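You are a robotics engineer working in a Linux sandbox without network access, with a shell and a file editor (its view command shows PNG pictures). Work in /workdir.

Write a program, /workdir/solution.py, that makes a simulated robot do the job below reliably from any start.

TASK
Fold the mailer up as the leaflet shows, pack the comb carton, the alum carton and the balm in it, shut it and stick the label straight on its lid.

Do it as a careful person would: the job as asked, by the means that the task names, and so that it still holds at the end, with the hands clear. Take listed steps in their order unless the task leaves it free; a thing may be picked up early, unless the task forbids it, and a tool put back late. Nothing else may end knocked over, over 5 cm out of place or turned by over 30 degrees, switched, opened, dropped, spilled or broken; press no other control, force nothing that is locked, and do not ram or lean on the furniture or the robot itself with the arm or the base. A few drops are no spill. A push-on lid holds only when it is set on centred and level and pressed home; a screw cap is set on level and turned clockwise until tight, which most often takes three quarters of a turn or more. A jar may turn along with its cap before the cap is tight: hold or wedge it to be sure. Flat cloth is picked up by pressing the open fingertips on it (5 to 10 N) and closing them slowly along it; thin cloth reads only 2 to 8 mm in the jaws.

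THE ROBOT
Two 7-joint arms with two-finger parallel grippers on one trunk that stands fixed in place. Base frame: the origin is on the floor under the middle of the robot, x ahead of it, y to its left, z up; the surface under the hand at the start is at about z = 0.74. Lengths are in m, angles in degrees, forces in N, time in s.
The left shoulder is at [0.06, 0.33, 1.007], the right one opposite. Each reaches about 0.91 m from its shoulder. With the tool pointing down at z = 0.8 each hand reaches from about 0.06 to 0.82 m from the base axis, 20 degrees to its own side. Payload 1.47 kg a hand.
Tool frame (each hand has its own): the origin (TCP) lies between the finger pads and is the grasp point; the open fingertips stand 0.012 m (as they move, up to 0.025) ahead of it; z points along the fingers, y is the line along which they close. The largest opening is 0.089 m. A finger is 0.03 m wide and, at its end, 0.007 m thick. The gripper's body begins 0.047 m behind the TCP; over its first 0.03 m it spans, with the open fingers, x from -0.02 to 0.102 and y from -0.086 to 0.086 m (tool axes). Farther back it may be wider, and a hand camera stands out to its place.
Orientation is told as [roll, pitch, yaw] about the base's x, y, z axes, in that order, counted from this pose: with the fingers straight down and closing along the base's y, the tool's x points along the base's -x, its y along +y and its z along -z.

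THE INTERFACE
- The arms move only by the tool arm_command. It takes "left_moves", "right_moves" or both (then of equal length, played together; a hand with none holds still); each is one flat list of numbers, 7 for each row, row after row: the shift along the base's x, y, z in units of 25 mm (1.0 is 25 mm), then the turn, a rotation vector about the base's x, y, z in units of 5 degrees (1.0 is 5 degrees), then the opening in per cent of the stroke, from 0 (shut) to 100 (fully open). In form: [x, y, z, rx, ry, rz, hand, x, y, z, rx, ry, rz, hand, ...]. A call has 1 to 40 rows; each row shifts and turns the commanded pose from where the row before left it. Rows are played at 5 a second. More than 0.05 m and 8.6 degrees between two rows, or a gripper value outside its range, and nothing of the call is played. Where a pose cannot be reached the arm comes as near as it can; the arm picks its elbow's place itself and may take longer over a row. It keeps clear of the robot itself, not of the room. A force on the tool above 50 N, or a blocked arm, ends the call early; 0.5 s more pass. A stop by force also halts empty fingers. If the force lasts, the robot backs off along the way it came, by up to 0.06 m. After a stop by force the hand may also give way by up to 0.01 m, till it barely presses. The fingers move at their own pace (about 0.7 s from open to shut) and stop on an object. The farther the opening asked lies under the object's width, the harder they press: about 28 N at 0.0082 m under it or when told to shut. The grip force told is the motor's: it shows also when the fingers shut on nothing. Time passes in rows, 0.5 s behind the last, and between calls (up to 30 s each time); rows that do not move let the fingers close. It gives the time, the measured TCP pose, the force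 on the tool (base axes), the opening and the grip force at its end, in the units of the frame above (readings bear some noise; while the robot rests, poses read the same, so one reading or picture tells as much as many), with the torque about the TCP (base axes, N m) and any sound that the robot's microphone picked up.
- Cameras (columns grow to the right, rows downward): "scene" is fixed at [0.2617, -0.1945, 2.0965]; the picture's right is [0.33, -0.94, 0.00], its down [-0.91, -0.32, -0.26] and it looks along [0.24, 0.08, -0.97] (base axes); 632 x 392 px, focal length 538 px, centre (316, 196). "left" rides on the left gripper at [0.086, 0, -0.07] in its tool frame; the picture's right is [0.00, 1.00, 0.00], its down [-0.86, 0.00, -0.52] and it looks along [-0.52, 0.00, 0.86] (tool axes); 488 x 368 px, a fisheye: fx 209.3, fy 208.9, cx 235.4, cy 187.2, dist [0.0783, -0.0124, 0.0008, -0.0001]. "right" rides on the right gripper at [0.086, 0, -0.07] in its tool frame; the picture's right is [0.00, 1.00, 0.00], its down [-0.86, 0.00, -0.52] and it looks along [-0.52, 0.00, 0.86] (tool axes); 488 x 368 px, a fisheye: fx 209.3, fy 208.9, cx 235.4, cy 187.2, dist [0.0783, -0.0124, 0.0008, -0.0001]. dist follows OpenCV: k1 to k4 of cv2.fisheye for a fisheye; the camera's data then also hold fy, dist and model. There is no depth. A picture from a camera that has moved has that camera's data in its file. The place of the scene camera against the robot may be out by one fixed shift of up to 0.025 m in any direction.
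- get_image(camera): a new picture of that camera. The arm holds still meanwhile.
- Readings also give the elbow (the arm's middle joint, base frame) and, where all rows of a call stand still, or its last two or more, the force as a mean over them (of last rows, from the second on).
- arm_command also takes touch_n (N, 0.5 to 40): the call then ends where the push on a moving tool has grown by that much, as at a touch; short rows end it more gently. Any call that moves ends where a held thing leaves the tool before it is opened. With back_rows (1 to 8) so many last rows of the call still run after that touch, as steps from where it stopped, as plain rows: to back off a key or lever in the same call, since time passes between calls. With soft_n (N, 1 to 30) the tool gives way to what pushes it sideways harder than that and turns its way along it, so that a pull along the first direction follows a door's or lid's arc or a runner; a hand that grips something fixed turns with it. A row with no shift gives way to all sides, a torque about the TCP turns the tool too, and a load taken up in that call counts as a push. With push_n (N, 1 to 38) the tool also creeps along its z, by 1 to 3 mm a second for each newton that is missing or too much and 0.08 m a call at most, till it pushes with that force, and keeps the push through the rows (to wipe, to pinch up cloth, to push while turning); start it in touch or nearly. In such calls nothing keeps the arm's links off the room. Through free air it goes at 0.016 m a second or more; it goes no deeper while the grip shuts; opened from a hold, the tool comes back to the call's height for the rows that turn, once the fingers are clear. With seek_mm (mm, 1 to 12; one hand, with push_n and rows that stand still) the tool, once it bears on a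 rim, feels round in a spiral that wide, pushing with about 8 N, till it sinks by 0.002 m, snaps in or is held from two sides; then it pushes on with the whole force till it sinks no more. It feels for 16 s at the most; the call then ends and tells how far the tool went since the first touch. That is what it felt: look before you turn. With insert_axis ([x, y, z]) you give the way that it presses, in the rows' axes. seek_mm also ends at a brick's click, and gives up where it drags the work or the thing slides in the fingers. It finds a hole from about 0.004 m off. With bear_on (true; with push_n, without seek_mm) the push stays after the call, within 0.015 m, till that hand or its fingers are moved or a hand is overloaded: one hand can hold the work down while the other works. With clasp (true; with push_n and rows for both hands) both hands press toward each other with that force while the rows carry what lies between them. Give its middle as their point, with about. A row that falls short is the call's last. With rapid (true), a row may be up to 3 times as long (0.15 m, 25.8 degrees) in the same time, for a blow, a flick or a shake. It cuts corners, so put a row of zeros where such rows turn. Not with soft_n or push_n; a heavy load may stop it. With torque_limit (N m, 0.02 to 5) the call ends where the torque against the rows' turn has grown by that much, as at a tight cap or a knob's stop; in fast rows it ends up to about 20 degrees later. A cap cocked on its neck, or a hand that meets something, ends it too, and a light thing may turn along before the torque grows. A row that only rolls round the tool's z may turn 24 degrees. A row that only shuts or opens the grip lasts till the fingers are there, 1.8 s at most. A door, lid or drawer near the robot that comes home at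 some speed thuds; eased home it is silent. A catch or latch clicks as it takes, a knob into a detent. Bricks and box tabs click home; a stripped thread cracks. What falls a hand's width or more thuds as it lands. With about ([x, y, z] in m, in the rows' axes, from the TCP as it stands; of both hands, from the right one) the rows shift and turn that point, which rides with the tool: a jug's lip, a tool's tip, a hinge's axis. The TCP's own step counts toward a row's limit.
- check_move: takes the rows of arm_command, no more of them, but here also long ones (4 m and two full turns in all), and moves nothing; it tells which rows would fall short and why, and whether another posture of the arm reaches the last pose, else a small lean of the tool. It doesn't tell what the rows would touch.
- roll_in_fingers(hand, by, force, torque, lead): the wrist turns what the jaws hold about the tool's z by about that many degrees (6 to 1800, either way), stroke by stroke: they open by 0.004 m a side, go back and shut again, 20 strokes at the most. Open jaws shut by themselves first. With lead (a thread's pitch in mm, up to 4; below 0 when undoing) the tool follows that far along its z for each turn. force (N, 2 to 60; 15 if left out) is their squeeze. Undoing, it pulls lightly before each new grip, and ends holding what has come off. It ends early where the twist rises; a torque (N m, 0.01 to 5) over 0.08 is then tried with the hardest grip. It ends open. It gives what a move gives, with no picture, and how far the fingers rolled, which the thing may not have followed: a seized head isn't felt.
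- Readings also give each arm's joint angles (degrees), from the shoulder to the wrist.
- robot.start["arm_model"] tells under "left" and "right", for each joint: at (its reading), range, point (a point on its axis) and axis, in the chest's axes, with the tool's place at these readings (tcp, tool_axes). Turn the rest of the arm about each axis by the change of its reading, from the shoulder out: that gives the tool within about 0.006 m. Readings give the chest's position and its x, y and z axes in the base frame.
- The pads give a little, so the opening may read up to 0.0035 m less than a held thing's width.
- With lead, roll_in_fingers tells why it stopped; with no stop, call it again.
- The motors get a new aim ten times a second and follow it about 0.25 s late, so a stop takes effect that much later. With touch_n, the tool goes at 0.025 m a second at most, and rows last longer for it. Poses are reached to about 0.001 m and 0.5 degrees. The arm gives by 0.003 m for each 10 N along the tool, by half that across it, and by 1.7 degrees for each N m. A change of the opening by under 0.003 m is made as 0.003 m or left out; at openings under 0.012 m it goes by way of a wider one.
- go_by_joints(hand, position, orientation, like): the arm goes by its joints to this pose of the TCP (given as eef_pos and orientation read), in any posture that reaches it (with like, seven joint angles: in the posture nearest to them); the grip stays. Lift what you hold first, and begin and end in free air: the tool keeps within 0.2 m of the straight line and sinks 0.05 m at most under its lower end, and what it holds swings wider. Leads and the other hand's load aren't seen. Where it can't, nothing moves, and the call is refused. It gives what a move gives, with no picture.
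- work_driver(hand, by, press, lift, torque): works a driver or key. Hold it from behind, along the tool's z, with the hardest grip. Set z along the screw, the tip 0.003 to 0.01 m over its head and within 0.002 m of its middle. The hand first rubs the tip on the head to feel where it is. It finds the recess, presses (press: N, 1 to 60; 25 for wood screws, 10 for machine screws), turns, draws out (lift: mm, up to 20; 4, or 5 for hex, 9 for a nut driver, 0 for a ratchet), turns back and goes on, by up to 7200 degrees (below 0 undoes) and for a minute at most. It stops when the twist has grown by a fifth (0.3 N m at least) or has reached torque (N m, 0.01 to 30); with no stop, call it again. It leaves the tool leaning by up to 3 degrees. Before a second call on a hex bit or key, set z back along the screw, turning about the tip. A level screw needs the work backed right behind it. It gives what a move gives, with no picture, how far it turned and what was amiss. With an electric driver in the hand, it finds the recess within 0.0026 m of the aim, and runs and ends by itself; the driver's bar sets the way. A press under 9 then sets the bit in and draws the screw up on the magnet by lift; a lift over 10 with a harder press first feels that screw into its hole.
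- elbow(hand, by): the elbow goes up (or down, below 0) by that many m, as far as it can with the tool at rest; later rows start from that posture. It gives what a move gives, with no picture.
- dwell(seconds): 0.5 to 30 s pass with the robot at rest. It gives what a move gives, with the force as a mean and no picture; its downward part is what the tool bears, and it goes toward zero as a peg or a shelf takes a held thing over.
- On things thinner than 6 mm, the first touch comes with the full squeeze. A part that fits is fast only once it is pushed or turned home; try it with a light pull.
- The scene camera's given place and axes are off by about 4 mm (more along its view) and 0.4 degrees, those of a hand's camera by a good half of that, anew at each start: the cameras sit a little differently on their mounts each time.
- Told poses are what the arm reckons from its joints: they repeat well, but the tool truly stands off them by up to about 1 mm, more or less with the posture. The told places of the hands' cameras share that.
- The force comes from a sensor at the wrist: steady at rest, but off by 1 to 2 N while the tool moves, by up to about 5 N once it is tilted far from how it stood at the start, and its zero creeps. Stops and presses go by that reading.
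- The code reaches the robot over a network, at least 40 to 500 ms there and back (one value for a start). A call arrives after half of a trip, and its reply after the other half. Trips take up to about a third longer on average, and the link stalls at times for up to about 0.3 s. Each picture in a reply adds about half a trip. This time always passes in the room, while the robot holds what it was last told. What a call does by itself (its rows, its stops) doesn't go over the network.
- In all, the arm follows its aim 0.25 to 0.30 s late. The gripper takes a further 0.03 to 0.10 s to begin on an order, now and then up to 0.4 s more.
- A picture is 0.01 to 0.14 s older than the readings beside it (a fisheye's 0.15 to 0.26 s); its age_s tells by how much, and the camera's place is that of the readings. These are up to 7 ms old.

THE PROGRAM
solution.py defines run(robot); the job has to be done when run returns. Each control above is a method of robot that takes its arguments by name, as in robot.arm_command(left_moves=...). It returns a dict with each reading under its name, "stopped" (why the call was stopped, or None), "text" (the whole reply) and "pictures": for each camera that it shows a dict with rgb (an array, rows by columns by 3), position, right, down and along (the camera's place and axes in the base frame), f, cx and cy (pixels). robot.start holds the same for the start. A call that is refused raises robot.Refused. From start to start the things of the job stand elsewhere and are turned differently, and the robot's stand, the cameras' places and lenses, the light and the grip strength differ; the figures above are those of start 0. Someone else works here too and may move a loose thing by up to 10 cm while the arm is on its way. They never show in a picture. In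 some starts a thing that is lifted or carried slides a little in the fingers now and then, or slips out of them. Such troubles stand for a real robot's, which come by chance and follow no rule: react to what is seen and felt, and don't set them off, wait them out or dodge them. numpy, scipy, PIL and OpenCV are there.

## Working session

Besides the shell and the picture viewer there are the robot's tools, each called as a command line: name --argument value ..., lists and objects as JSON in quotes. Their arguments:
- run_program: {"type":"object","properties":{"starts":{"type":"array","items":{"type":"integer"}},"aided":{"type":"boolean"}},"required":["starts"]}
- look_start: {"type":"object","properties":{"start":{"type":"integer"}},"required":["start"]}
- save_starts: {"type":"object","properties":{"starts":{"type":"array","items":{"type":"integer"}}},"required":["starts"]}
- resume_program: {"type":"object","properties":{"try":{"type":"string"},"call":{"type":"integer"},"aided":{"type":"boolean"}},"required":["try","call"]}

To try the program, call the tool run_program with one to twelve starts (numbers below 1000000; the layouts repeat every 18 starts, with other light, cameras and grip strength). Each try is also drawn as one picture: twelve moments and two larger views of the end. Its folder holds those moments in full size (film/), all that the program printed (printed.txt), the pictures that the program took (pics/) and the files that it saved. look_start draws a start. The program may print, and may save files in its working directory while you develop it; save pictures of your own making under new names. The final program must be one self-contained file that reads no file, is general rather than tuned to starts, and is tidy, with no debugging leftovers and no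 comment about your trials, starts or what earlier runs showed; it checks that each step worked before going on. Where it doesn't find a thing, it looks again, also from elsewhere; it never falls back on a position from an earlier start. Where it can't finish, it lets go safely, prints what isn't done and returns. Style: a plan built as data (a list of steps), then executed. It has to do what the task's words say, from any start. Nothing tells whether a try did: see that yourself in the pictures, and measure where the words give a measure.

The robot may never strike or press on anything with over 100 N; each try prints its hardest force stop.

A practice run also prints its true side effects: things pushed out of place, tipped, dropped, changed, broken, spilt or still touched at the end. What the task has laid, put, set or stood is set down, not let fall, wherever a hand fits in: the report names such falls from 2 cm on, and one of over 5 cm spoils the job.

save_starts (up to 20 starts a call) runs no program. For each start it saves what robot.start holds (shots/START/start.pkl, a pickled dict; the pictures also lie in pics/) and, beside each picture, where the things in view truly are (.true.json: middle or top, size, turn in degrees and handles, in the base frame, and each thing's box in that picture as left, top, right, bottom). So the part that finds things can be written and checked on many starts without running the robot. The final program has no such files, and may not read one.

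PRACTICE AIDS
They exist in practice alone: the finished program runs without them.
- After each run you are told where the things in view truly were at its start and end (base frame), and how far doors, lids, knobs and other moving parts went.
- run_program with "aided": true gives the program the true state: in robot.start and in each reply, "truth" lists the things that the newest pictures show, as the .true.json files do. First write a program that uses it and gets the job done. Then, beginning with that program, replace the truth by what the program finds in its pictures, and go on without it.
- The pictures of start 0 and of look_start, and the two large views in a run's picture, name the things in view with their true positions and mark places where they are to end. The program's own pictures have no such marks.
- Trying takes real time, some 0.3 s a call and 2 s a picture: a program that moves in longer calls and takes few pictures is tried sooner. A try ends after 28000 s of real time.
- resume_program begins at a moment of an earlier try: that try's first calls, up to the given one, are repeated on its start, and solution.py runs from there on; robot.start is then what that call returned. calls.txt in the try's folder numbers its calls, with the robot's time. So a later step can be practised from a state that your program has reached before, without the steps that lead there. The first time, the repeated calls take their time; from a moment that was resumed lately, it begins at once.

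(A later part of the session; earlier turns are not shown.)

```bash
cd /workdir; python3 -c "
import cv2, numpy as np
im=cv2.imread('shots/5/pics/000_scene.png')
cv2.imwrite('/tmp/a.png',cv2.resize(im,None,fx=2.5,fy=2.5,interpolation=cv2.INTER_CUBIC))
im=cv2.imread('shots/2/pics/000_scene.png')[130:345,160:430]
cv2.imwrite('/tmp/b.png',cv2.resize(im,None,fx=5,fy=5,interpolation=cv2.INTER_CUBIC))
"; python3 - <<'E'
import json
for s in range(18):
    for c in ['scene','left','right']:
        for t in json.load(open(f'/workdir/shots/{s}/pics/000_{c}.true.json'))['things']:
            if 'leaflet' in t['name'] : print(s,c,t)
names=set()
for s in range(18):
    for c in ['scene','left','right']:
        for t in json.load(open(f'/workdir/shots/{s}/pics/000_{c}.true.json'))['things']: names.add(t['name'])
print(names)
E
```

```text
1 scene {'name': 'mailer leaflet', 'centre': [0.717, 0.061, 0.873], 'size': [0.42, 0.193, 0.265], 'yaw': -84.0, 'tilt': 0, 'foot_top_z': [0.74, 1.005], 'box': [365, 10, 550, 220]}
1 left {'name': 'mailer leaflet', 'centre': [0.717, 0.061, 0.873], 'size': [0.42, 0.193, 0.265], 'yaw': -84.0, 'tilt': 0, 'foot_top_z': [0.74, 1.005], 'box': [67, 205, 268, 329]}
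1 right {'name': 'mailer leaflet', 'centre': [0.717, 0.061, 0.873], 'size': [0.42, 0.193, 0.265], 'yaw': -84.0, 'tilt': 0, 'foot_top_z': [0.74, 1.005], 'box': [258, 155, 492, 384]}
8 scene {'name': 'mailer leaflet', 'centre': [0.724, -0.038, 0.873], 'size': [0.42, 0.193, 0.265], 'yaw': -106.0, 'tilt': 0, 'foot_top_z': [0.74, 1.005], 'box': [215, 0, 425, 111]}
8 left {'name': 'mailer leaflet', 'centre': [0.724, -0.038, 0.873], 'size': [0.42, 0.193, 0.265], 'yaw': -106.0, 'tilt': 0, 'foot_top_z': [0.74, 1.005], 'box': [-21, 178, 151, 341]}
8 right {'name': 'mailer leaflet', 'centre': [0.724, -0.038, 0.873], 'size': [0.42, 0.193, 0.265], 'yaw': -106.0, 'tilt': 0, 'foot_top_z': [0.74, 1.005], 'box': [11, 158, 332, 373]}
9 scene {'name': 'mailer leaflet', 'centre': [0.741, 0.082, 0.873], 'size': [0.42, 0.193, 0.265], 'yaw': -101.0, 'tilt': 0, 'foot_top_z': [0.74, 1.005], 'box': [317, 0, 483, 199]}
9 left {'name': 'mailer leaflet', 'centre': [0.741, 0.082, 0.873], 'size': [0.42, 0.193, 0.265], 'yaw': -101.0, 'tilt': 0, 'foot_top_z': [0.74, 1.005], 'box': [-12, 186, 175, 340]}
9 right {'name': 'mailer leaflet', 'centre': [0.741, 0.082, 0.873], 'size': [0.42, 0.193, 0.265], 'yaw': -101.0, 'tilt': 0, 'foot_top_z': [0.74, 1.005], 'box': [131, 177, 388, 329]}
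12 scene {'name': 'mailer leaflet', 'centre': [0.764, 0.129, 0.873], 'size': [0.42, 0.193, 0.265], 'yaw': -81.0, 'tilt': 0, 'foot_top_z': [0.74, 1.005], 'box': [53, 0, 295, 179]}
12 left {'name': 'mailer leaflet', 'centre': [0.764, 0.129, 0.873], 'size': [0.42, 0.193, 0.265], 'yaw': -81.0, 'tilt': 0, 'foot_top_z': [0.74, 1.005], 'box': [45, 212, 220, 336]}
12 right {'name': 'mailer leaflet', 'centre': [0.764, 0.129, 0.873], 'size': [0.42, 0.193, 0.265], 'yaw': -81.0, 'tilt': 0, 'foot_top_z': [0.74, 1.005], 'box': [203, 176, 447, 349]}
16 scene {'name': 'mailer leaflet', 'centre': [0.812, 0.028, 0.873], 'size': [0.42, 0.193, 0.265], 'yaw': -81.0, 'tilt': 0, 'foot_top_z': [0.74, 1.005], 'box': [324, 32, 507, 174]}
16 left {'name': 'mailer leaflet', 'centre': [0.812, 0.028, 0.873], 'size': [0.42, 0.193, 0.265], 'yaw': -81.0, 'tilt': 0, 'foot_top_z': [0.74, 1.005], 'box': [3, 218, 153, 366]}
16 right {'name': 'mailer leaflet', 'centre': [0.812, 0.028, 0.873], 'size': [0.42, 0.193, 0.265], 'yaw': -81.0, 'tilt': 0, 'foot_top_z': [0.74, 1.005], 'box': [148, 194, 364, 322]}
{'mailer tuck flap', 'mailer left front ear', 'mailer right front ear', 'comb carton', 'mailer left inner wall', 'mailer right back ear', 'mailer left outer wall', 'mailer lid', 'mailer right wall top', 'mailer back wall', 'mailer', 'mailer right inner wall', 'mailer leaflet', 'label feeder', 'mailer left wall top', 'mailer inside', 'balm', 'mailer left back ear', 'mailer right outer wall', 'mailer left lid wing', 'mailer front wall', 'label', 'mailer right lid wing', 'alum carton'}
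```

View /tmp/a.png

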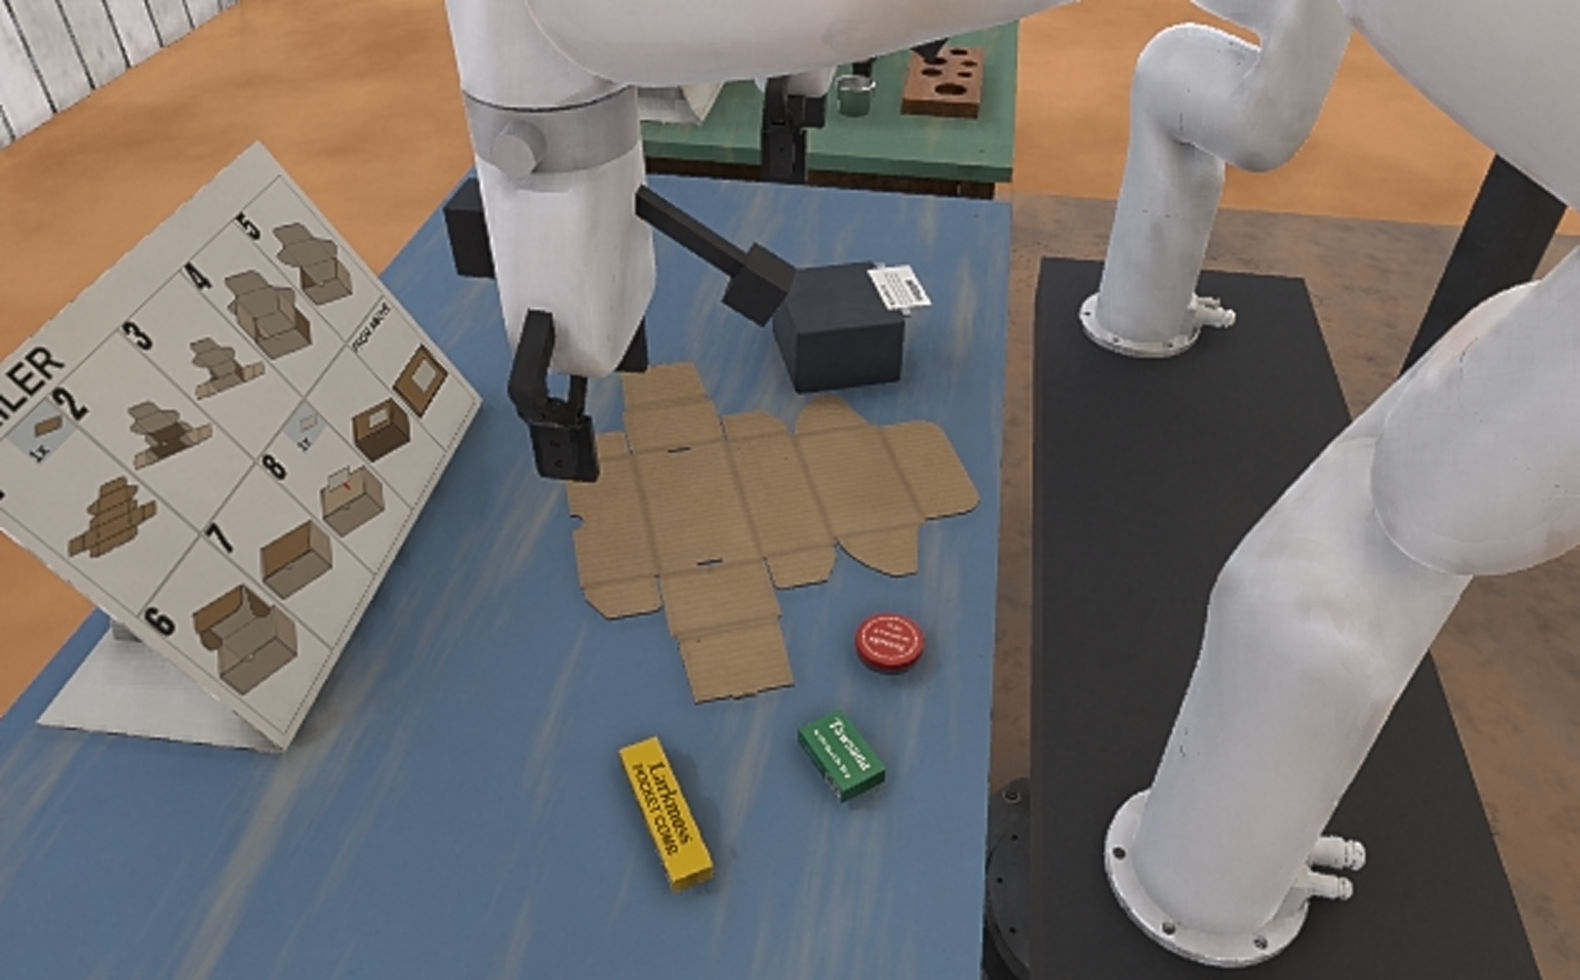

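View /tmp/b.png

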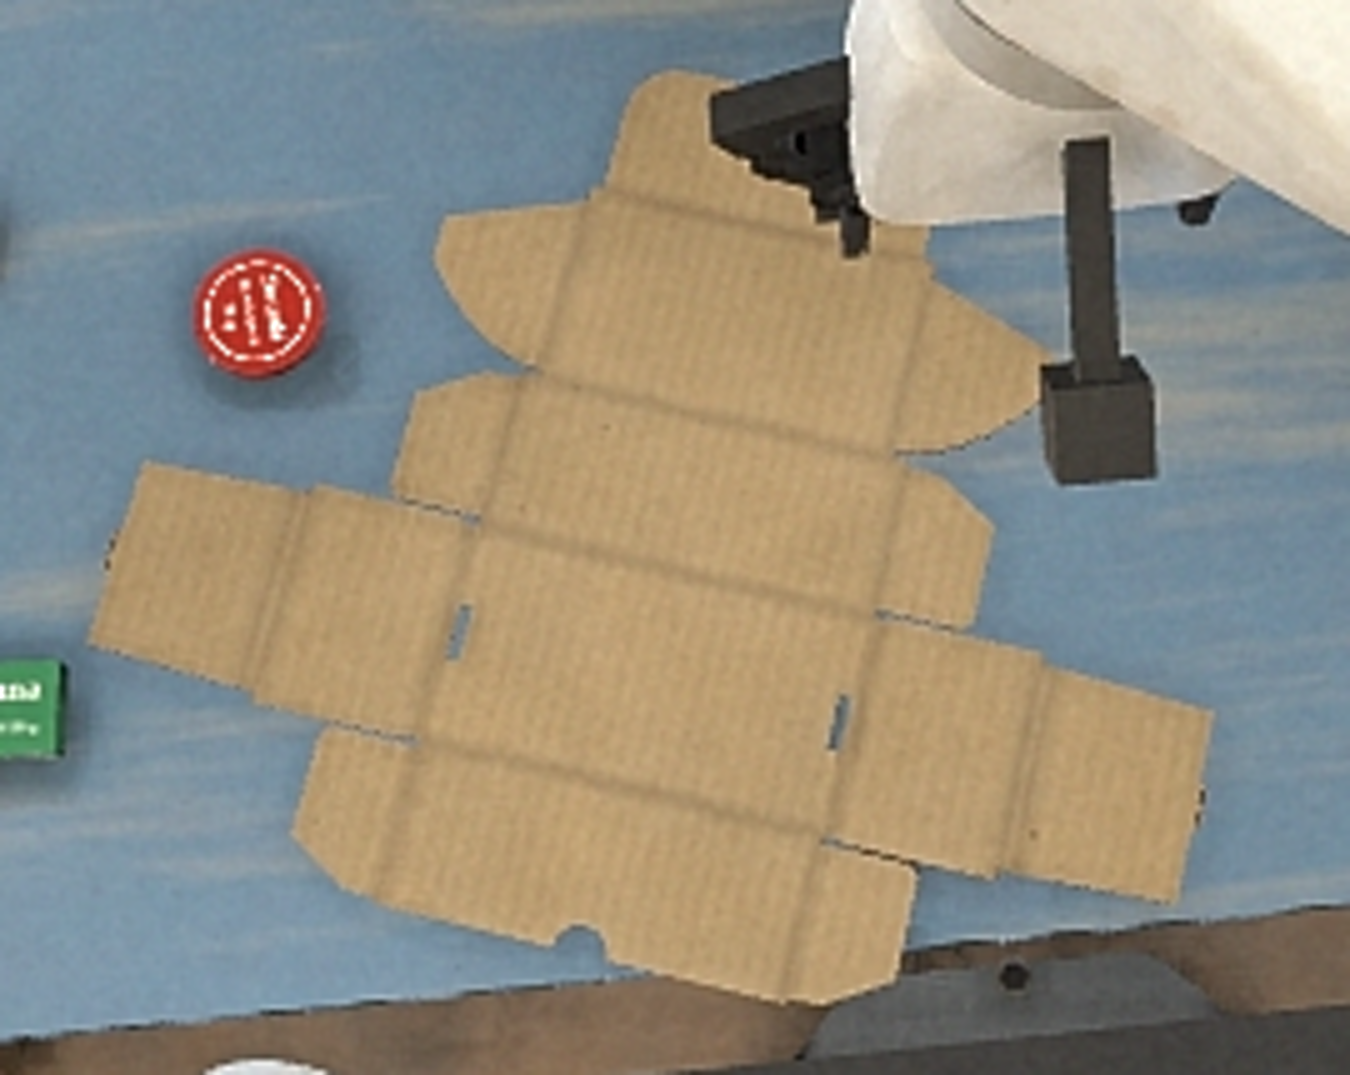

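```bash
cd /workdir; cat > /tmp/geo.py <<'E'
import json, numpy as np, collections
acc=collections.defaultdict(lambda: collections.defaultdict(list))
for s in range(18):
    T={}
    for c in ['scene','left','right']:
        for t in json.load(open(f'shots/{s}/pics/000_{c}.true.json'))['things']:
            T.setdefault(t['name'],t)
    m=T['mailer']; a=np.radians(m['yaw']); c0=np.array(m['centre'])
    R=np.array([[np.cos(a),-np.sin(a),0],[np.sin(a),np.cos(a),0],[0,0,1]])
    for n,t in T.items():
        if n.startswith('mailer ') and 'leaflet' not in n:
            for k in ['centre','pivot','top']:
                if k in t: acc[n][k].append(R.T@(np.array(t[k])-c0))
            if 'handles' in t: acc[n]['handle'].append(R.T@(np.array(t['handles'][0])-c0))
            if 'axis' in t: acc[n]['axis'].append(R.T@np.array(t['axis'])/1000)
            if 'shut_open' in t: acc[n]['so'].append(np.array(t['shut_open']+[t['now']])/1000)
            if 'size' in t: acc[n]['size'].append(np.array(t['size']))
for n in sorted(acc):
    print(n,{k:(np.round(np.mean(v,0)*1000,1).tolist(),len(v)) for k,v in acc[n].items()})
E
python3 /tmp/geo.py
```

```text
mailer back wall {'centre': ([0.1, 76.2, 0.0], 16), 'pivot': ([0.1, 43.5, 0.0], 16), 'axis': ([1.0, -0.0, 0.0], 16), 'so': ([90.0, 0.0, 0.0], 16)}
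mailer front wall {'centre': ([-0.4, -75.7, 0.0], 5), 'pivot': ([-0.2, -43.5, 0.0], 5), 'axis': ([-1.0, 0.0, 0.0], 5), 'so': ([90.0, 0.0, 0.0], 5)}
mailer inside {'top': ([0.1, 3.9, 2.0], 18), 'size': ([122.0, 60.0], 18)}
mailer left back ear {'centre': ([-98.6, 74.3, 0.0], 9), 'pivot': ([-79.7, 76.7, 0.0], 9), 'handle': ([-111.5, 70.8, 0.0], 9), 'axis': ([-0.0, 1.0, 0.0], 9), 'so': ([90.0, 0.0, 0.0], 9)}
mailer left front ear {'centre': ([-99.1, -73.9, 0.0], 5), 'pivot': ([-80.4, -76.5, 0.0], 5), 'handle': ([-111.6, -70.4, 0.0], 5), 'axis': ([0.0, 1.0, 0.0], 5), 'so': ([90.0, 0.0, 0.0], 5)}
mailer left inner wall {'centre': ([-186.8, 0.2, 0.0], 10), 'pivot': ([-155.2, 0.1, 0.0], 10), 'handle': ([-211.2, 0.3, 0.0], 10), 'axis': ([0.0, 1.0, 0.0], 10), 'so': ([90.0, 0.0, 0.0], 10)}
mailer left lid wing {'centre': ([-95.4, 149.1, 0.0], 10), 'pivot': ([-72.1, 148.9, 0.0], 10), 'handle': ([-120.1, 156.4, 0.0], 10), 'axis': ([-0.0, 1.0, 0.0], 10), 'so': ([90.0, 0.0, 0.0], 10)}
mailer left outer wall {'centre': ([-116.0, 0.2, 0.0], 8), 'pivot': ([-83.2, 0.1, 0.0], 8), 'axis': ([0.0, 1.0, 0.0], 8), 'so': ([90.0, 0.0, 0.0], 8)}
mailer left wall top {'centre': ([-152.1, 0.2, 0.0], 8), 'pivot': ([-148.2, 0.3, 0.0], 8), 'axis': ([0.0, 1.0, 0.0], 8), 'so': ([90.0, 0.0, 0.0], 8)}
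mailer lid {'centre': ([-0.1, 150.4, 0.0], 14), 'pivot': ([-0.0, 108.6, 0.0], 14), 'axis': ([1.0, 0.0, 0.0], 14), 'so': ([90.0, 0.0, 0.0], 14)}
mailer right back ear {'centre': ([98.9, 74.0, 0.0], 15), 'pivot': ([80.0, 76.6, 0.0], 15), 'handle': ([111.7, 70.4, 0.0], 15), 'axis': ([-0.0, -1.0, 0.0], 15), 'so': ([90.0, 0.0, 0.0], 15)}
mailer right front ear {'centre': ([98.5, -74.5, 0.0], 8), 'pivot': ([79.6, -76.9, 0.0], 8), 'handle': ([111.2, -71.0, 0.0], 8), 'axis': ([-0.0, -1.0, 0.0], 8), 'so': ([90.0, 0.0, 0.0], 8)}
mailer right inner wall {'centre': ([186.8, -0.5, 0.0], 7), 'pivot': ([155.2, -0.7, 0.0], 7), 'handle': ([211.1, -0.5, 0.0], 7), 'axis': ([0.0, -1.0, 0.0], 7), 'so': ([90.0, 0.0, 0.0], 7)}
mailer right lid wing {'centre': ([95.5, 148.9, 0.0], 14), 'pivot': ([72.2, 148.7, 0.0], 14), 'handle': ([120.2, 156.1, 0.0], 14), 'axis': ([-0.0, -1.0, 0.0], 14), 'so': ([90.0, 0.0, 0.0], 14)}
mailer right outer wall {'centre': ([116.0, -0.3, 0.0], 14), 'pivot': ([83.3, 0.0, 0.0], 14), 'axis': ([-0.0, -1.0, 0.0], 14), 'so': ([90.0, 0.0, 0.0], 14)}
mailer right wall top {'centre': ([151.9, -0.8, 0.0], 11), 'pivot': ([148.2, -0.6, 0.0], 11), 'axis': ([-0.0, -1.0, 0.0], 11), 'so': ([90.0, 0.0, 0.0], 11)}
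mailer tuck flap {'centre': ([0.2, 221.1, 0.0], 12), 'pivot': ([-0.0, 192.1, 0.0], 12), 'handle': ([0.2, 242.3, 0.0], 12), 'axis': ([1.0, 0.0, 0.0], 12), 'so': ([90.0, 0.0, 0.0], 12)}
```

look_start --start 2

```text
time: 0.0
left_eef_pos: [0.3925, 0.5306, 1.0848]
left_orientation: [0.0, 0.0, 0.1]
left_contact_force: [0.0, 0.0, 0.0]
left_torque: [0.0, 0.0, 0.0]
left_opening: 0.0887
left_gripper_force: 0.1
left_joint angles: [-57.1, -18.9, 21.5, 115.2, 6.9, 82.6, 142.5]
left_elbow: [0.05, 0.279, 1.2999]
right_eef_pos: [0.3873, 0.0598, 1.0814]
right_orientation: [0.0, 0.0, 0.0]
right_contact_force: [0.0, 0.0, 0.0]
right_torque: [0.0, 0.0, 0.0]
right_opening: 0.0887
right_gripper_force: 0.2
right_joint angles: [46.7, 6.1, 3.6, 90.9, -0.4, 83.0, -129.7]
right_elbow: [0.115, -0.2671, 1.293]
chest position: [0.0, 0.0001, 1.0071]
chest axes: [[1.0, 0.0004, 0.0], [-0.0004, 1.0, 0.0], [0.0, 0.0, 1.0]]
pictures: runs/002_start2/pics/000_scene.png, runs/002_start2/pics/000_right.png, runs/002_start2/pics/000_left.png
```

```bash
mkdir -p /workdir/dev; cd /workdir/dev; cat > lib0.py <<'E'
import numpy as np, cv2, pickle
from scipy.spatial.transform import Rotation as Rot, Slerp
R0=np.diag([-1.,1.,-1.])
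def rpy2R(o): return Rot.from_euler('xyz',o,degrees=True).as_matrix()@R0
def R2rpy(R): return Rot.from_matrix(R@R0.T).as_euler('xyz',degrees=True)
def unit(v): v=np.array(v,float); return v/np.linalg.norm(v)
def rot(ax,deg): return Rot.from_rotvec(unit(ax)*np.radians(deg)).as_matrix()
H=('left','right')
class Bot:
    def __init__(s,robot):
        s.r=robot; s.last=robot.start; s.p={}; s.R={}; s.g={}
        for h in H:
            s.sync(h); s.g[h]=min(100,robot.start[h+'_opening']/0.0888*100)
    def pos(s,h): return np.array(s.last[h+'_eef_pos'])
    def ori(s,h): return rpy2R(s.last[h+'_orientation'])
    def F(s,h): return np.array(s.last[h+'_contact_force'])
    def sync(s,h): s.p[h]=s.pos(h); s.R[h]=s.ori(h)
    def rows(s,paths,step=0.045,ang=8.):
        n=len(next(iter(paths.values())))
        cur={h:(s.p[h],s.R[h],s.g[h]) for h in paths}
        out={h:[] for h in paths}
        for i in range(n):
            tg={}; k=1
            for h in paths:
                w=paths[h][i]; p,R,g=[c if x is None else x for x,c in zip(w,cur[h])]
                p=np.array(p,float); rv=Rot.from_matrix(R@cur[h][1].T).as_rotvec(degrees=True)
                tg[h]=(p,R,g,p-cur[h][0],rv)
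                k=max(k,int(np.ceil(np.linalg.norm(p-cur[h][0])/step-1e-6)),int(np.ceil(np.linalg.norm(rv)/ang-1e-6)))
            for h in paths:
                p,R,g,d,rv=tg[h]
                for j in range(k): out[h].append(list(d/k/0.025)+list(rv/k/5)+[float(g)])
                cur[h]=(p,R,g)
        return out,cur
    def move(s,step=0.045,ang=8.,left=None,right=None,**kw):
        paths={h:w for h,w in (('left',left),('right',right)) if w}
        out,cur=s.rows(paths,step,ang)
        n=len(next(iter(out.values())))
        for a in range(0,n,40):
            s.last=s.r.arm_command(**{h+'_moves':[float(x) for r in out[h][a:a+40] for x in r] for h in out},**kw)
            if s.last['stopped']: break
        for h in paths: s.p[h],s.R[h],s.g[h]=cur[h]
        if s.last['stopped']:
            print('STOP',s.last['stopped'])
            for h in paths: s.sync(h)
        return s.last
    def say(s,tag=''):
        print(tag,'t',s.last['time'],*[f"{h[0]} p{np.round(s.pos(h),4).tolist()} err{np.round((s.pos(h)-s.p[h])*1000,1).tolist()} o{s.last[h+'_orientation']} F{s.last[h+'_contact_force']} op{s.last[h+'_opening']} gf{s.last[h+'_gripper_force']}\n" for h in H],end='')
    def pic(s,c):
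        r=s.r.get_image(camera=c)
        return r['pictures'][c] if 'pictures' in r else r[c]
def campose(pos,along,right):
    """tool pose that puts the hand camera at pos"""
    a=unit(along); r=unit(np.array(right)-a*np.dot(a,right)); d=np.cross(a,r)
    Cw=np.array([r,d,a]).T
    at=unit([-0.5176,0,0.8557]); rt=np.array([0,1.,0]); Ct=np.array([rt,np.cross(at,rt),at]).T
    R=Cw@Ct.T
    return np.array(pos)-R@np.array([0.086,0,-0.07]),R
E
cat > e1.py <<'E'
def run(robot):
    b=Bot(robot)
    print([k for k in dir(robot) if not k.startswith('_')])
    c=np.array([0.717,0.061,0.873]); u=np.array([np.cos(np.radians(-84)),np.sin(np.radians(-84)),0]); v=np.cross([0,0,1],u)
    up=unit(v*0.19+np.array([0,0,0.265])); n=np.cross(u,up)
    print(n)
    b.move(left=[([0.35,0.45,1.05],None,None)],right=[([0.45,-0.2,1.0],None,None)])
    print(b.last['text']); print(b.last.keys())
    r=robot.get_image(camera='scene'); print(r.keys(), r['text'])
    for du,dv in [(0.14,0.03),(0.0,0.03),(-0.14,0.03),(-0.14,-0.075),(0,-0.075),(0.14,-0.075)]:
        p,R=campose(c+u*du+up*dv+n*0.16,-n,-u)
        b.move(right=[(p,R,None)]); b.say()
        b.pic('right')
    b.move(right=[([0.35,-0.2,1.0],R0,None)])
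    for du,dv in [(0.14,0.0),(0.0,0.0),(-0.14,0.0)]:
        p,R=campose(np.array([0.295,-0.035,0.74])+u*du+v*0.05+[0,0,0.25],[0,0,-1],-u)
        b.move(right=[(p,R,None)]); b.say()
        b.pic('right')
E
cat lib0.py e1.py > ../solution.py
```

```text
(no output)
```

run_program --starts '[1]' --aided true

```text
start 1: the program ran to its end; ended at 22 s after 21 calls; force stops 0; side effects: none; picture: runs/003_start1/film.png
truly, at the start (base frame, m): mailer middle [0.295, -0.035, 0.741], turned -93.0 degrees; comb carton middle [0.376, 0.337, 0.748], turned 20.0 degrees; mailer inside top [0.299, -0.035, 0.743], turned -93.0 degrees; alum carton middle [0.269, 0.235, 0.748], turned 170.0 degrees; balm middle [0.443, 0.192, 0.748], turned 48.0 degrees; label middle [0.409, -0.372, 0.815], turned -55.0 degrees; label feeder middle [0.459, -0.337, 0.777], turned -55.0 degrees; mailer right lid wing middle [0.439, -0.137, 0.741], turned to 0.0 degrees (shut 90.0, open 0.0); mailer tuck flap middle [0.516, -0.046, 0.741], turned to -0.0 degrees (shut 90.0, open 0.0); mailer lid middle [0.445, -0.042, 0.741], turned to -0.0 degrees (shut 90.0, open 0.0); mailer right back ear middle [0.364, -0.137, 0.741], turned to 0.0 degrees (shut 90.0, open 0.0); mailer left inner wall middle [0.304, 0.152, 0.741], turned to -0.0 degrees (shut 90.0, open 0.0); mailer left wall top middle [0.303, 0.117, 0.741], turned to -0.0 degrees (shut 90.0, open 0.0); mailer left back ear middle [0.374, 0.06, 0.741], turned to 0.0 degrees (shut 90.0, open 0.0); mailer leaflet middle [0.717, 0.061, 0.873], turned -84.0 degrees; mailer left lid wing middle [0.449, 0.053, 0.741], turned to 0.0 degrees (shut 90.0, open 0.0)
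truly, at the end (base frame, m): mailer middle [0.295, -0.035, 0.741], turned -93.0 degrees; comb carton middle [0.376, 0.337, 0.748], turned 20.0 degrees; mailer inside top [0.299, -0.035, 0.743], turned -93.0 degrees; alum carton middle [0.269, 0.235, 0.748], turned 170.0 degrees; balm middle [0.443, 0.192, 0.748], turned 48.0 degrees; label middle [0.409, -0.372, 0.815], turned -55.0 degrees; mailer left back ear middle [0.374, 0.06, 0.741], turned to 0.0 degrees (shut 90.0, open 0.0); mailer back wall middle [0.371, -0.039, 0.741], turned to -0.0 degrees (shut 90.0, open 0.0); mailer left lid wing middle [0.449, 0.053, 0.741], turned to 0.0 degrees (shut 90.0, open 0.0); mailer left outer wall middle [0.301, 0.081, 0.741], turned to -0.0 degrees (shut 90.0, open 0.0); mailer lid middle [0.445, -0.042, 0.741], turned to -0.0 degrees (shut 90.0, open 0.0); mailer left wall top middle [0.303, 0.117, 0.741], turned to -0.0 degrees (shut 90.0, open 0.0); mailer left inner wall middle [0.304, 0.152, 0.741], turned to -0.0 degrees (shut 90.0, open 0.0); mailer left front ear middle [0.226, 0.068, 0.741], turned to -0.0 degrees (shut 90.0, open 0.0); mailer tuck flap middle [0.516, -0.046, 0.741], turned to -0.0 degrees (shut 90.0, open 0.0); mailer front wall middle [0.22, -0.031, 0.741], turned to -0.0 degrees (shut 90.0, open 0.0)
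truly, parts that move: mailer right lid wing turns from 90 (shut) to 0 (open) degrees: 0 at the start, 0 to 0 on the way, 0 at the end; mailer tuck flap turns from 90 (shut) to 0 (open) degrees: -0 at the start, -0 to -0 on the way, -0 at the end; mailer lid turns from 90 (shut) to 0 (open) degrees: -0 at the start, -0 to -0 on the way, -0 at the end; mailer right back ear turns from 90 (shut) to 0 (open) degrees: 0 at the start, 0 to 0 on the way, 0 at the end; mailer left inner wall turns from 90 (shut) to 0 (open) degrees: -0 at the start, -0 to -0 on the way, -0 at the end; mailer left wall top turns from 90 (shut) to 0 (open) degrees: -0 at the start, -0 to -0 on the way, -0 at the end; mailer left back ear turns from 90 (shut) to 0 (open) degrees: 0 at the start, 0 to 0 on the way, 0 at the end; mailer left lid wing turns from 90 (shut) to 0 (open) degrees: 0 at the start, 0 to 0 on the way, 0 at the end
est axes: [[1.0, 0.0, 0.0], [0.0, 1.0, 0.0], [0.0, 0.0, 1.0]]
dict_keys(['stopped', 'text', 'time', 'left_eef_pos', 'left_orientation', 'left_contact_force', 'left_torque', 'left_opening', 'left_gripper_force', 'left_joint angles', 'left_elbow', 'right_eef_pos', 'right_orientation', 'right_contact_force', 'right_torque', 'right_opening', 'right_gripper_force', 'right_joint angles', 'right_elbow', "left joints allow a turn about the tool's z of", "right joints allow a turn about the tool's z of", 'chest position', 'chest axes', 'truth', 'pictures'])
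dict_keys(['stopped', 'text', 'taken', 'truth', 'pictures']) taken
 t 5.0 l p[0.3503, 0.4486, 1.0498] err[0.3, -1.4, -0.2] o[0.0, 0.0, 0.0] F[-0.1, -0.1, -0.1] op0.0888 gf0.0
 r p[0.7262, -0.0788, 0.9604] err[0.5, 0.1, 0.3] o[-0.4, -22.9, 6.4] F[-0.4, 0.5, 0.9] op0.0888 gf0.1
 t 7.0 l p[0.3505, 0.4489, 1.0507] err[0.5, -1.1, 0.7] o[0.0, 0.0, 0.0] F[0.1, 0.0, 0.0] op0.0888 gf0.0
 r p[0.7114, 0.0595, 0.9601] err[0.3, -0.9, -0.0] o[0.0, -23.3, 6.0] F[0.0, 0.1, 0.8] op0.0888 gf0.0
 t 8.6 l p[0.3504, 0.4491, 1.0507] err[0.4, -0.9, 0.7] o[0.0, 0.0, 0.1] F[0.1, 0.0, 0.1] op0.0888 gf0.0
 r p[0.7037, 0.1186, 0.9601] err[7.2, -81.0, -0.0] o[0.1, -23.3, 6.0] F[0.0, 0.4, 0.8] op0.0888 gf0.1
 t 10.3 l p[0.3506, 0.4487, 1.0508] err[0.6, -1.3, 0.8] o[0.0, 0.0, 0.0] F[0.0, 0.0, 0.2] op0.0888 gf0.1
 r p[0.6426, 0.1118, 0.8754] err[7.0, -81.4, 0.6] o[0.1, -23.5, 5.9] F[-0.2, 0.5, 0.8] op0.0888 gf0.0
 t 12.1 l p[0.3508, 0.4485, 1.0507] err[0.8, -1.5, 0.7] o[0.0, 0.0, 0.0] F[0.1, -0.2, 0.1] op0.0888 gf0.2
 r p[0.6578, -0.0277, 0.8742] err[7.5, -81.7, -0.6] o[0.1, -23.4, 5.9] F[0.0, 0.4, 0.5] op0.0888 gf0.0
 t 14.0 l p[0.3507, 0.4485, 1.0508] err[0.7, -1.5, 0.8] o[0.0, 0.0, 0.0] F[0.1, -0.3, 0.1] op0.0888 gf0.1
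 r p[0.6722, -0.1667, 0.8748] err[7.3, -81.5, -0.0] o[0.1, -23.4, 5.9] F[0.0, 0.0, 0.6] op0.0888 gf0.1
 t 18.2 l p[0.3506, 0.4489, 1.0507] err[0.6, -1.1, 0.7] o[0.0, 0.0, 0.1] F[0.1, -0.1, 0.2] op0.0888 gf0.0
 r p[0.404, -0.2467, 0.8847] err[7.5, -81.6, -0.9] o[-0.1, 31.2, 5.8] F[-0.1, -0.3, -0.7] op0.0888 gf0.0
 t 19.9 l p[0.3505, 0.4487, 1.0507] err[0.5, -1.3, 0.7] o[0.0, 0.0, 0.0] F[0.1, -0.4, 0.2] op0.0888 gf0.1
 r p[0.3889, -0.1075, 0.8849] err[7.0, -81.6, -0.7] o[-0.3, 31.2, 5.7] F[0.2, -0.7, -0.5] op0.0888 gf0.1
 t 21.6 l p[0.3506, 0.4487, 1.0507] err[0.6, -1.3, 0.7] o[0.0, 0.0, 0.0] F[0.2, -0.2, 0.3] op0.0888 gf0.0
 r p[0.3742, 0.0316, 0.8846] err[7.0, -81.8, -1.0] o[-0.3, 31.2, 5.6] F[0.3, -0.6, -0.7] op0.0888 gf0.0
```

```bash
cd /workdir/runs/003_start1; ls . pics film; cat calls.txt | cut -c1-250; head -c 2500 printed.txt; cat > /workdir/dev/und.py <<'E'
import cv2, numpy as np, json, sys
def undist(path,f=420,W=900,Hh=700,flip=True):
    im=cv2.imread(path); c=json.load(open(path.replace('.png','.json')))
    if 'dist' not in c: return im
    K=np.array([[c['f'],0,c['cx']],[0,c['fy'],c['cy']],[0,0,1.]])
    P=np.array([[f,0,W/2],[0,f,Hh/2],[0,0,1.]])
    m1,m2=cv2.fisheye.initUndistortRectifyMap(K,np.array(c['dist']),np.eye(3),P,(W,Hh),cv2.CV_32FC1)
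    o=cv2.remap(im,m1,m2,cv2.INTER_CUBIC)
    return o[::-1,::-1].copy() if flip else o
E
```

```text
.:
calls.txt
film
film.png
pics
printed.txt
solution.py

film:
00_0s.png
01_0s.png
02_3s.png
03_3s.png
04_9s.png
05_9s.png
06_14s.png
07_14s.png
08_20s.png
09_20s.png
10_22s.png
11_22s.png

pics:
000_left.json
000_left.png
000_right.json
000_right.png
000_scene.json
000_scene.png
002_scene.json
002_scene.png
004_right.json
004_right.png
006_right.json
006_right.png
009_right.json
009_right.png
011_right.json
011_right.png
013_right.json
013_right.png
016_right.json
016_right.png
019_right.json
019_right.png
022_right.json
022_right.png
024_right.json
024_right.png
1 2.7 s arm_command
2 2.8 s get_image
3 5.0 s arm_command
4 5.1 s get_image
5 7.0 s arm_command
6 7.2 s get_image
7 8.6 s arm_command
8 8.8 s get_image
9 10.3 s arm_command
10 10.4 s get_image
11 12.1 s arm_command
12 12.3 s get_image
13 14.0 s arm_command
14 14.1 s get_image
15 16.5 s arm_command
16 18.2 s arm_command
17 18.4 s get_image
18 19.9 s arm_command
19 20.1 s get_image
20 21.6 s arm_command
21 21.8 s get_image
['Refused', 'start']
[-0.80824407 -0.08494987  0.58268777]
time: 2.7
left_eef_pos: [0.3504, 0.4486, 1.0499]
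left_orientation: [0.0, 0.0, 0.0]
left_contact_force: [0.1, 0.2, 0.2]
left_torque: [-0.02, 0.0, 0.01]
left_opening: 0.0888
left_gripper_force: 0.1
left_joint angles: [42.9, -51.2, -42.5, 130.5, -31.8, 91.7, -168.0]
left_elbow: [-0.0651, 0.495, 1.2211]
right_eef_pos: [0.4501, -0.1997, 0.9996]
right_orientation: [0.0, 0.0, 0.0]
right_contact_force: [0.0, 0.1, 0.1]
right_torque: [0.0, 0.01, -0.01]
right_opening: 0.0888
right_gripper_force: 0.0
right_joint angles: [-78.5, 41.5, 114.7, 121.9, -37.6, 80.7, -129.9]
right_elbow: [0.1421, -0.495, 1.2411]
left joints allow a turn about the tool's z of: [60.0, -360.0]
right joints allow a turn about the tool's z of: [330.0, -60.0]
chest position: [0.0001, -0.0, 1.007]
chest axes: [[1.0, 0.0, 0.0], [0.0, 1.0, 0.0], [0.0, 0.0, 1.0]]
dict_keys(['stopped', 'text', 'time', 'left_eef_pos', 'left_orientation', 'left_contact_force', 'left_torque', 'left_opening', 'left_gripper_force', 'left_joint angles', 'left_elbow', 'right_eef_pos', 'right_orientation', 'right_contact_force', 'right_torque', 'right_opening', 'right_gripper_force', 'right_joint angles', 'right_elbow', "left joints allow a turn about the tool's z of", "right joints allow a turn about the tool's z of", 'chest position', 'chest axes', 'truth', 'pictures'])
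dict_keys(['stopped', 'text', 'taken', 'truth', 'pictures']) taken
 t 5.0 l p[0.3503, 0.4486, 1.0498] err[0.3, -1.4, -0.2] o[0.0, 0.0, 0.0] F[-0.1, -0.1, -0.1] op0.0888 gf0.0
 r p[0.7262, -0.0788, 0.9604] err[0.5, 0.1, 0.3] o[-0.4, -22.9, 6.4] F[-0.4, 0.5, 0.9] op0.0888 gf0.1
 t 7.0 l p[0.3505, 0.4489, 1.0507] err[0.5, -1.1, 0.7] o[0.0, 0.0, 0.0] F[0.1, 0.0, 0.0] op0.0888 gf0.0
 r p[0.7114, 0.0595, 0.9601] err[0.3, -0.9, -0.0] o[0.0, -23.3, 6.0] F[0.0, 0.1, 0.8] op0.0888 gf0.0
 t 8.6 l p[0.3504, 0.4491, 1.0507] err[0.4, -0.9, 0.7] o[0.0, 0.0, 0.1] F[0.1, 0.0, 0.1] op0.0888 gf0.0
 r p[0.7037, 0.1186, 0.9601] err[7.2, -81.0, -0.0] o[0.1, -23.3, 6.0] F[0.0, 0.4, 0.8] op0.0888 gf0.1
 t 10.3 l p[0.3506, 0.4487, 1.0508] err[0.6, -1.3, 0.8] o[0.0, 0.0, 0.0] F[0.0, 0.0, 0.2] op0.0888 gf0.1
 r p[0.6426, 0.1118, 0.8754] err[7.0, -81.4, 0.6] o[0.1, -23.5, 5.9] F[-0.2, 0.5, 0.8] op0.0888 gf0.0
 t 12.1 l p[0.3508, 0.4485, 1.0507] err[0.8, -1.5, 0.7] o[0.0, 0.0, 0.0] F[0.1, -0.2, 0.1] op0.0888 gf0.2
 r p[0.6578, -0.0277, 0.8742] err[7.5, -81.7, -0.6] o[0.1, -23.4, 5.9] F[0.0, 0.4, 0.5] op0.0888 gf0.0
 t 14.0 l p[0.
```

```bash
cd /workdir/runs/003_start1; python3 -c "
import sys; sys.path.insert(0,'/workdir/dev')
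from und import *
for n in ['004','006','009','011','013','016','019','022','024']:
    cv2.imwrite(f'/tmp/u{n}.png',undist(f'pics/{n}_right.png',f=620,W=1400,Hh=1000))
"
```

```text
(no output)
```

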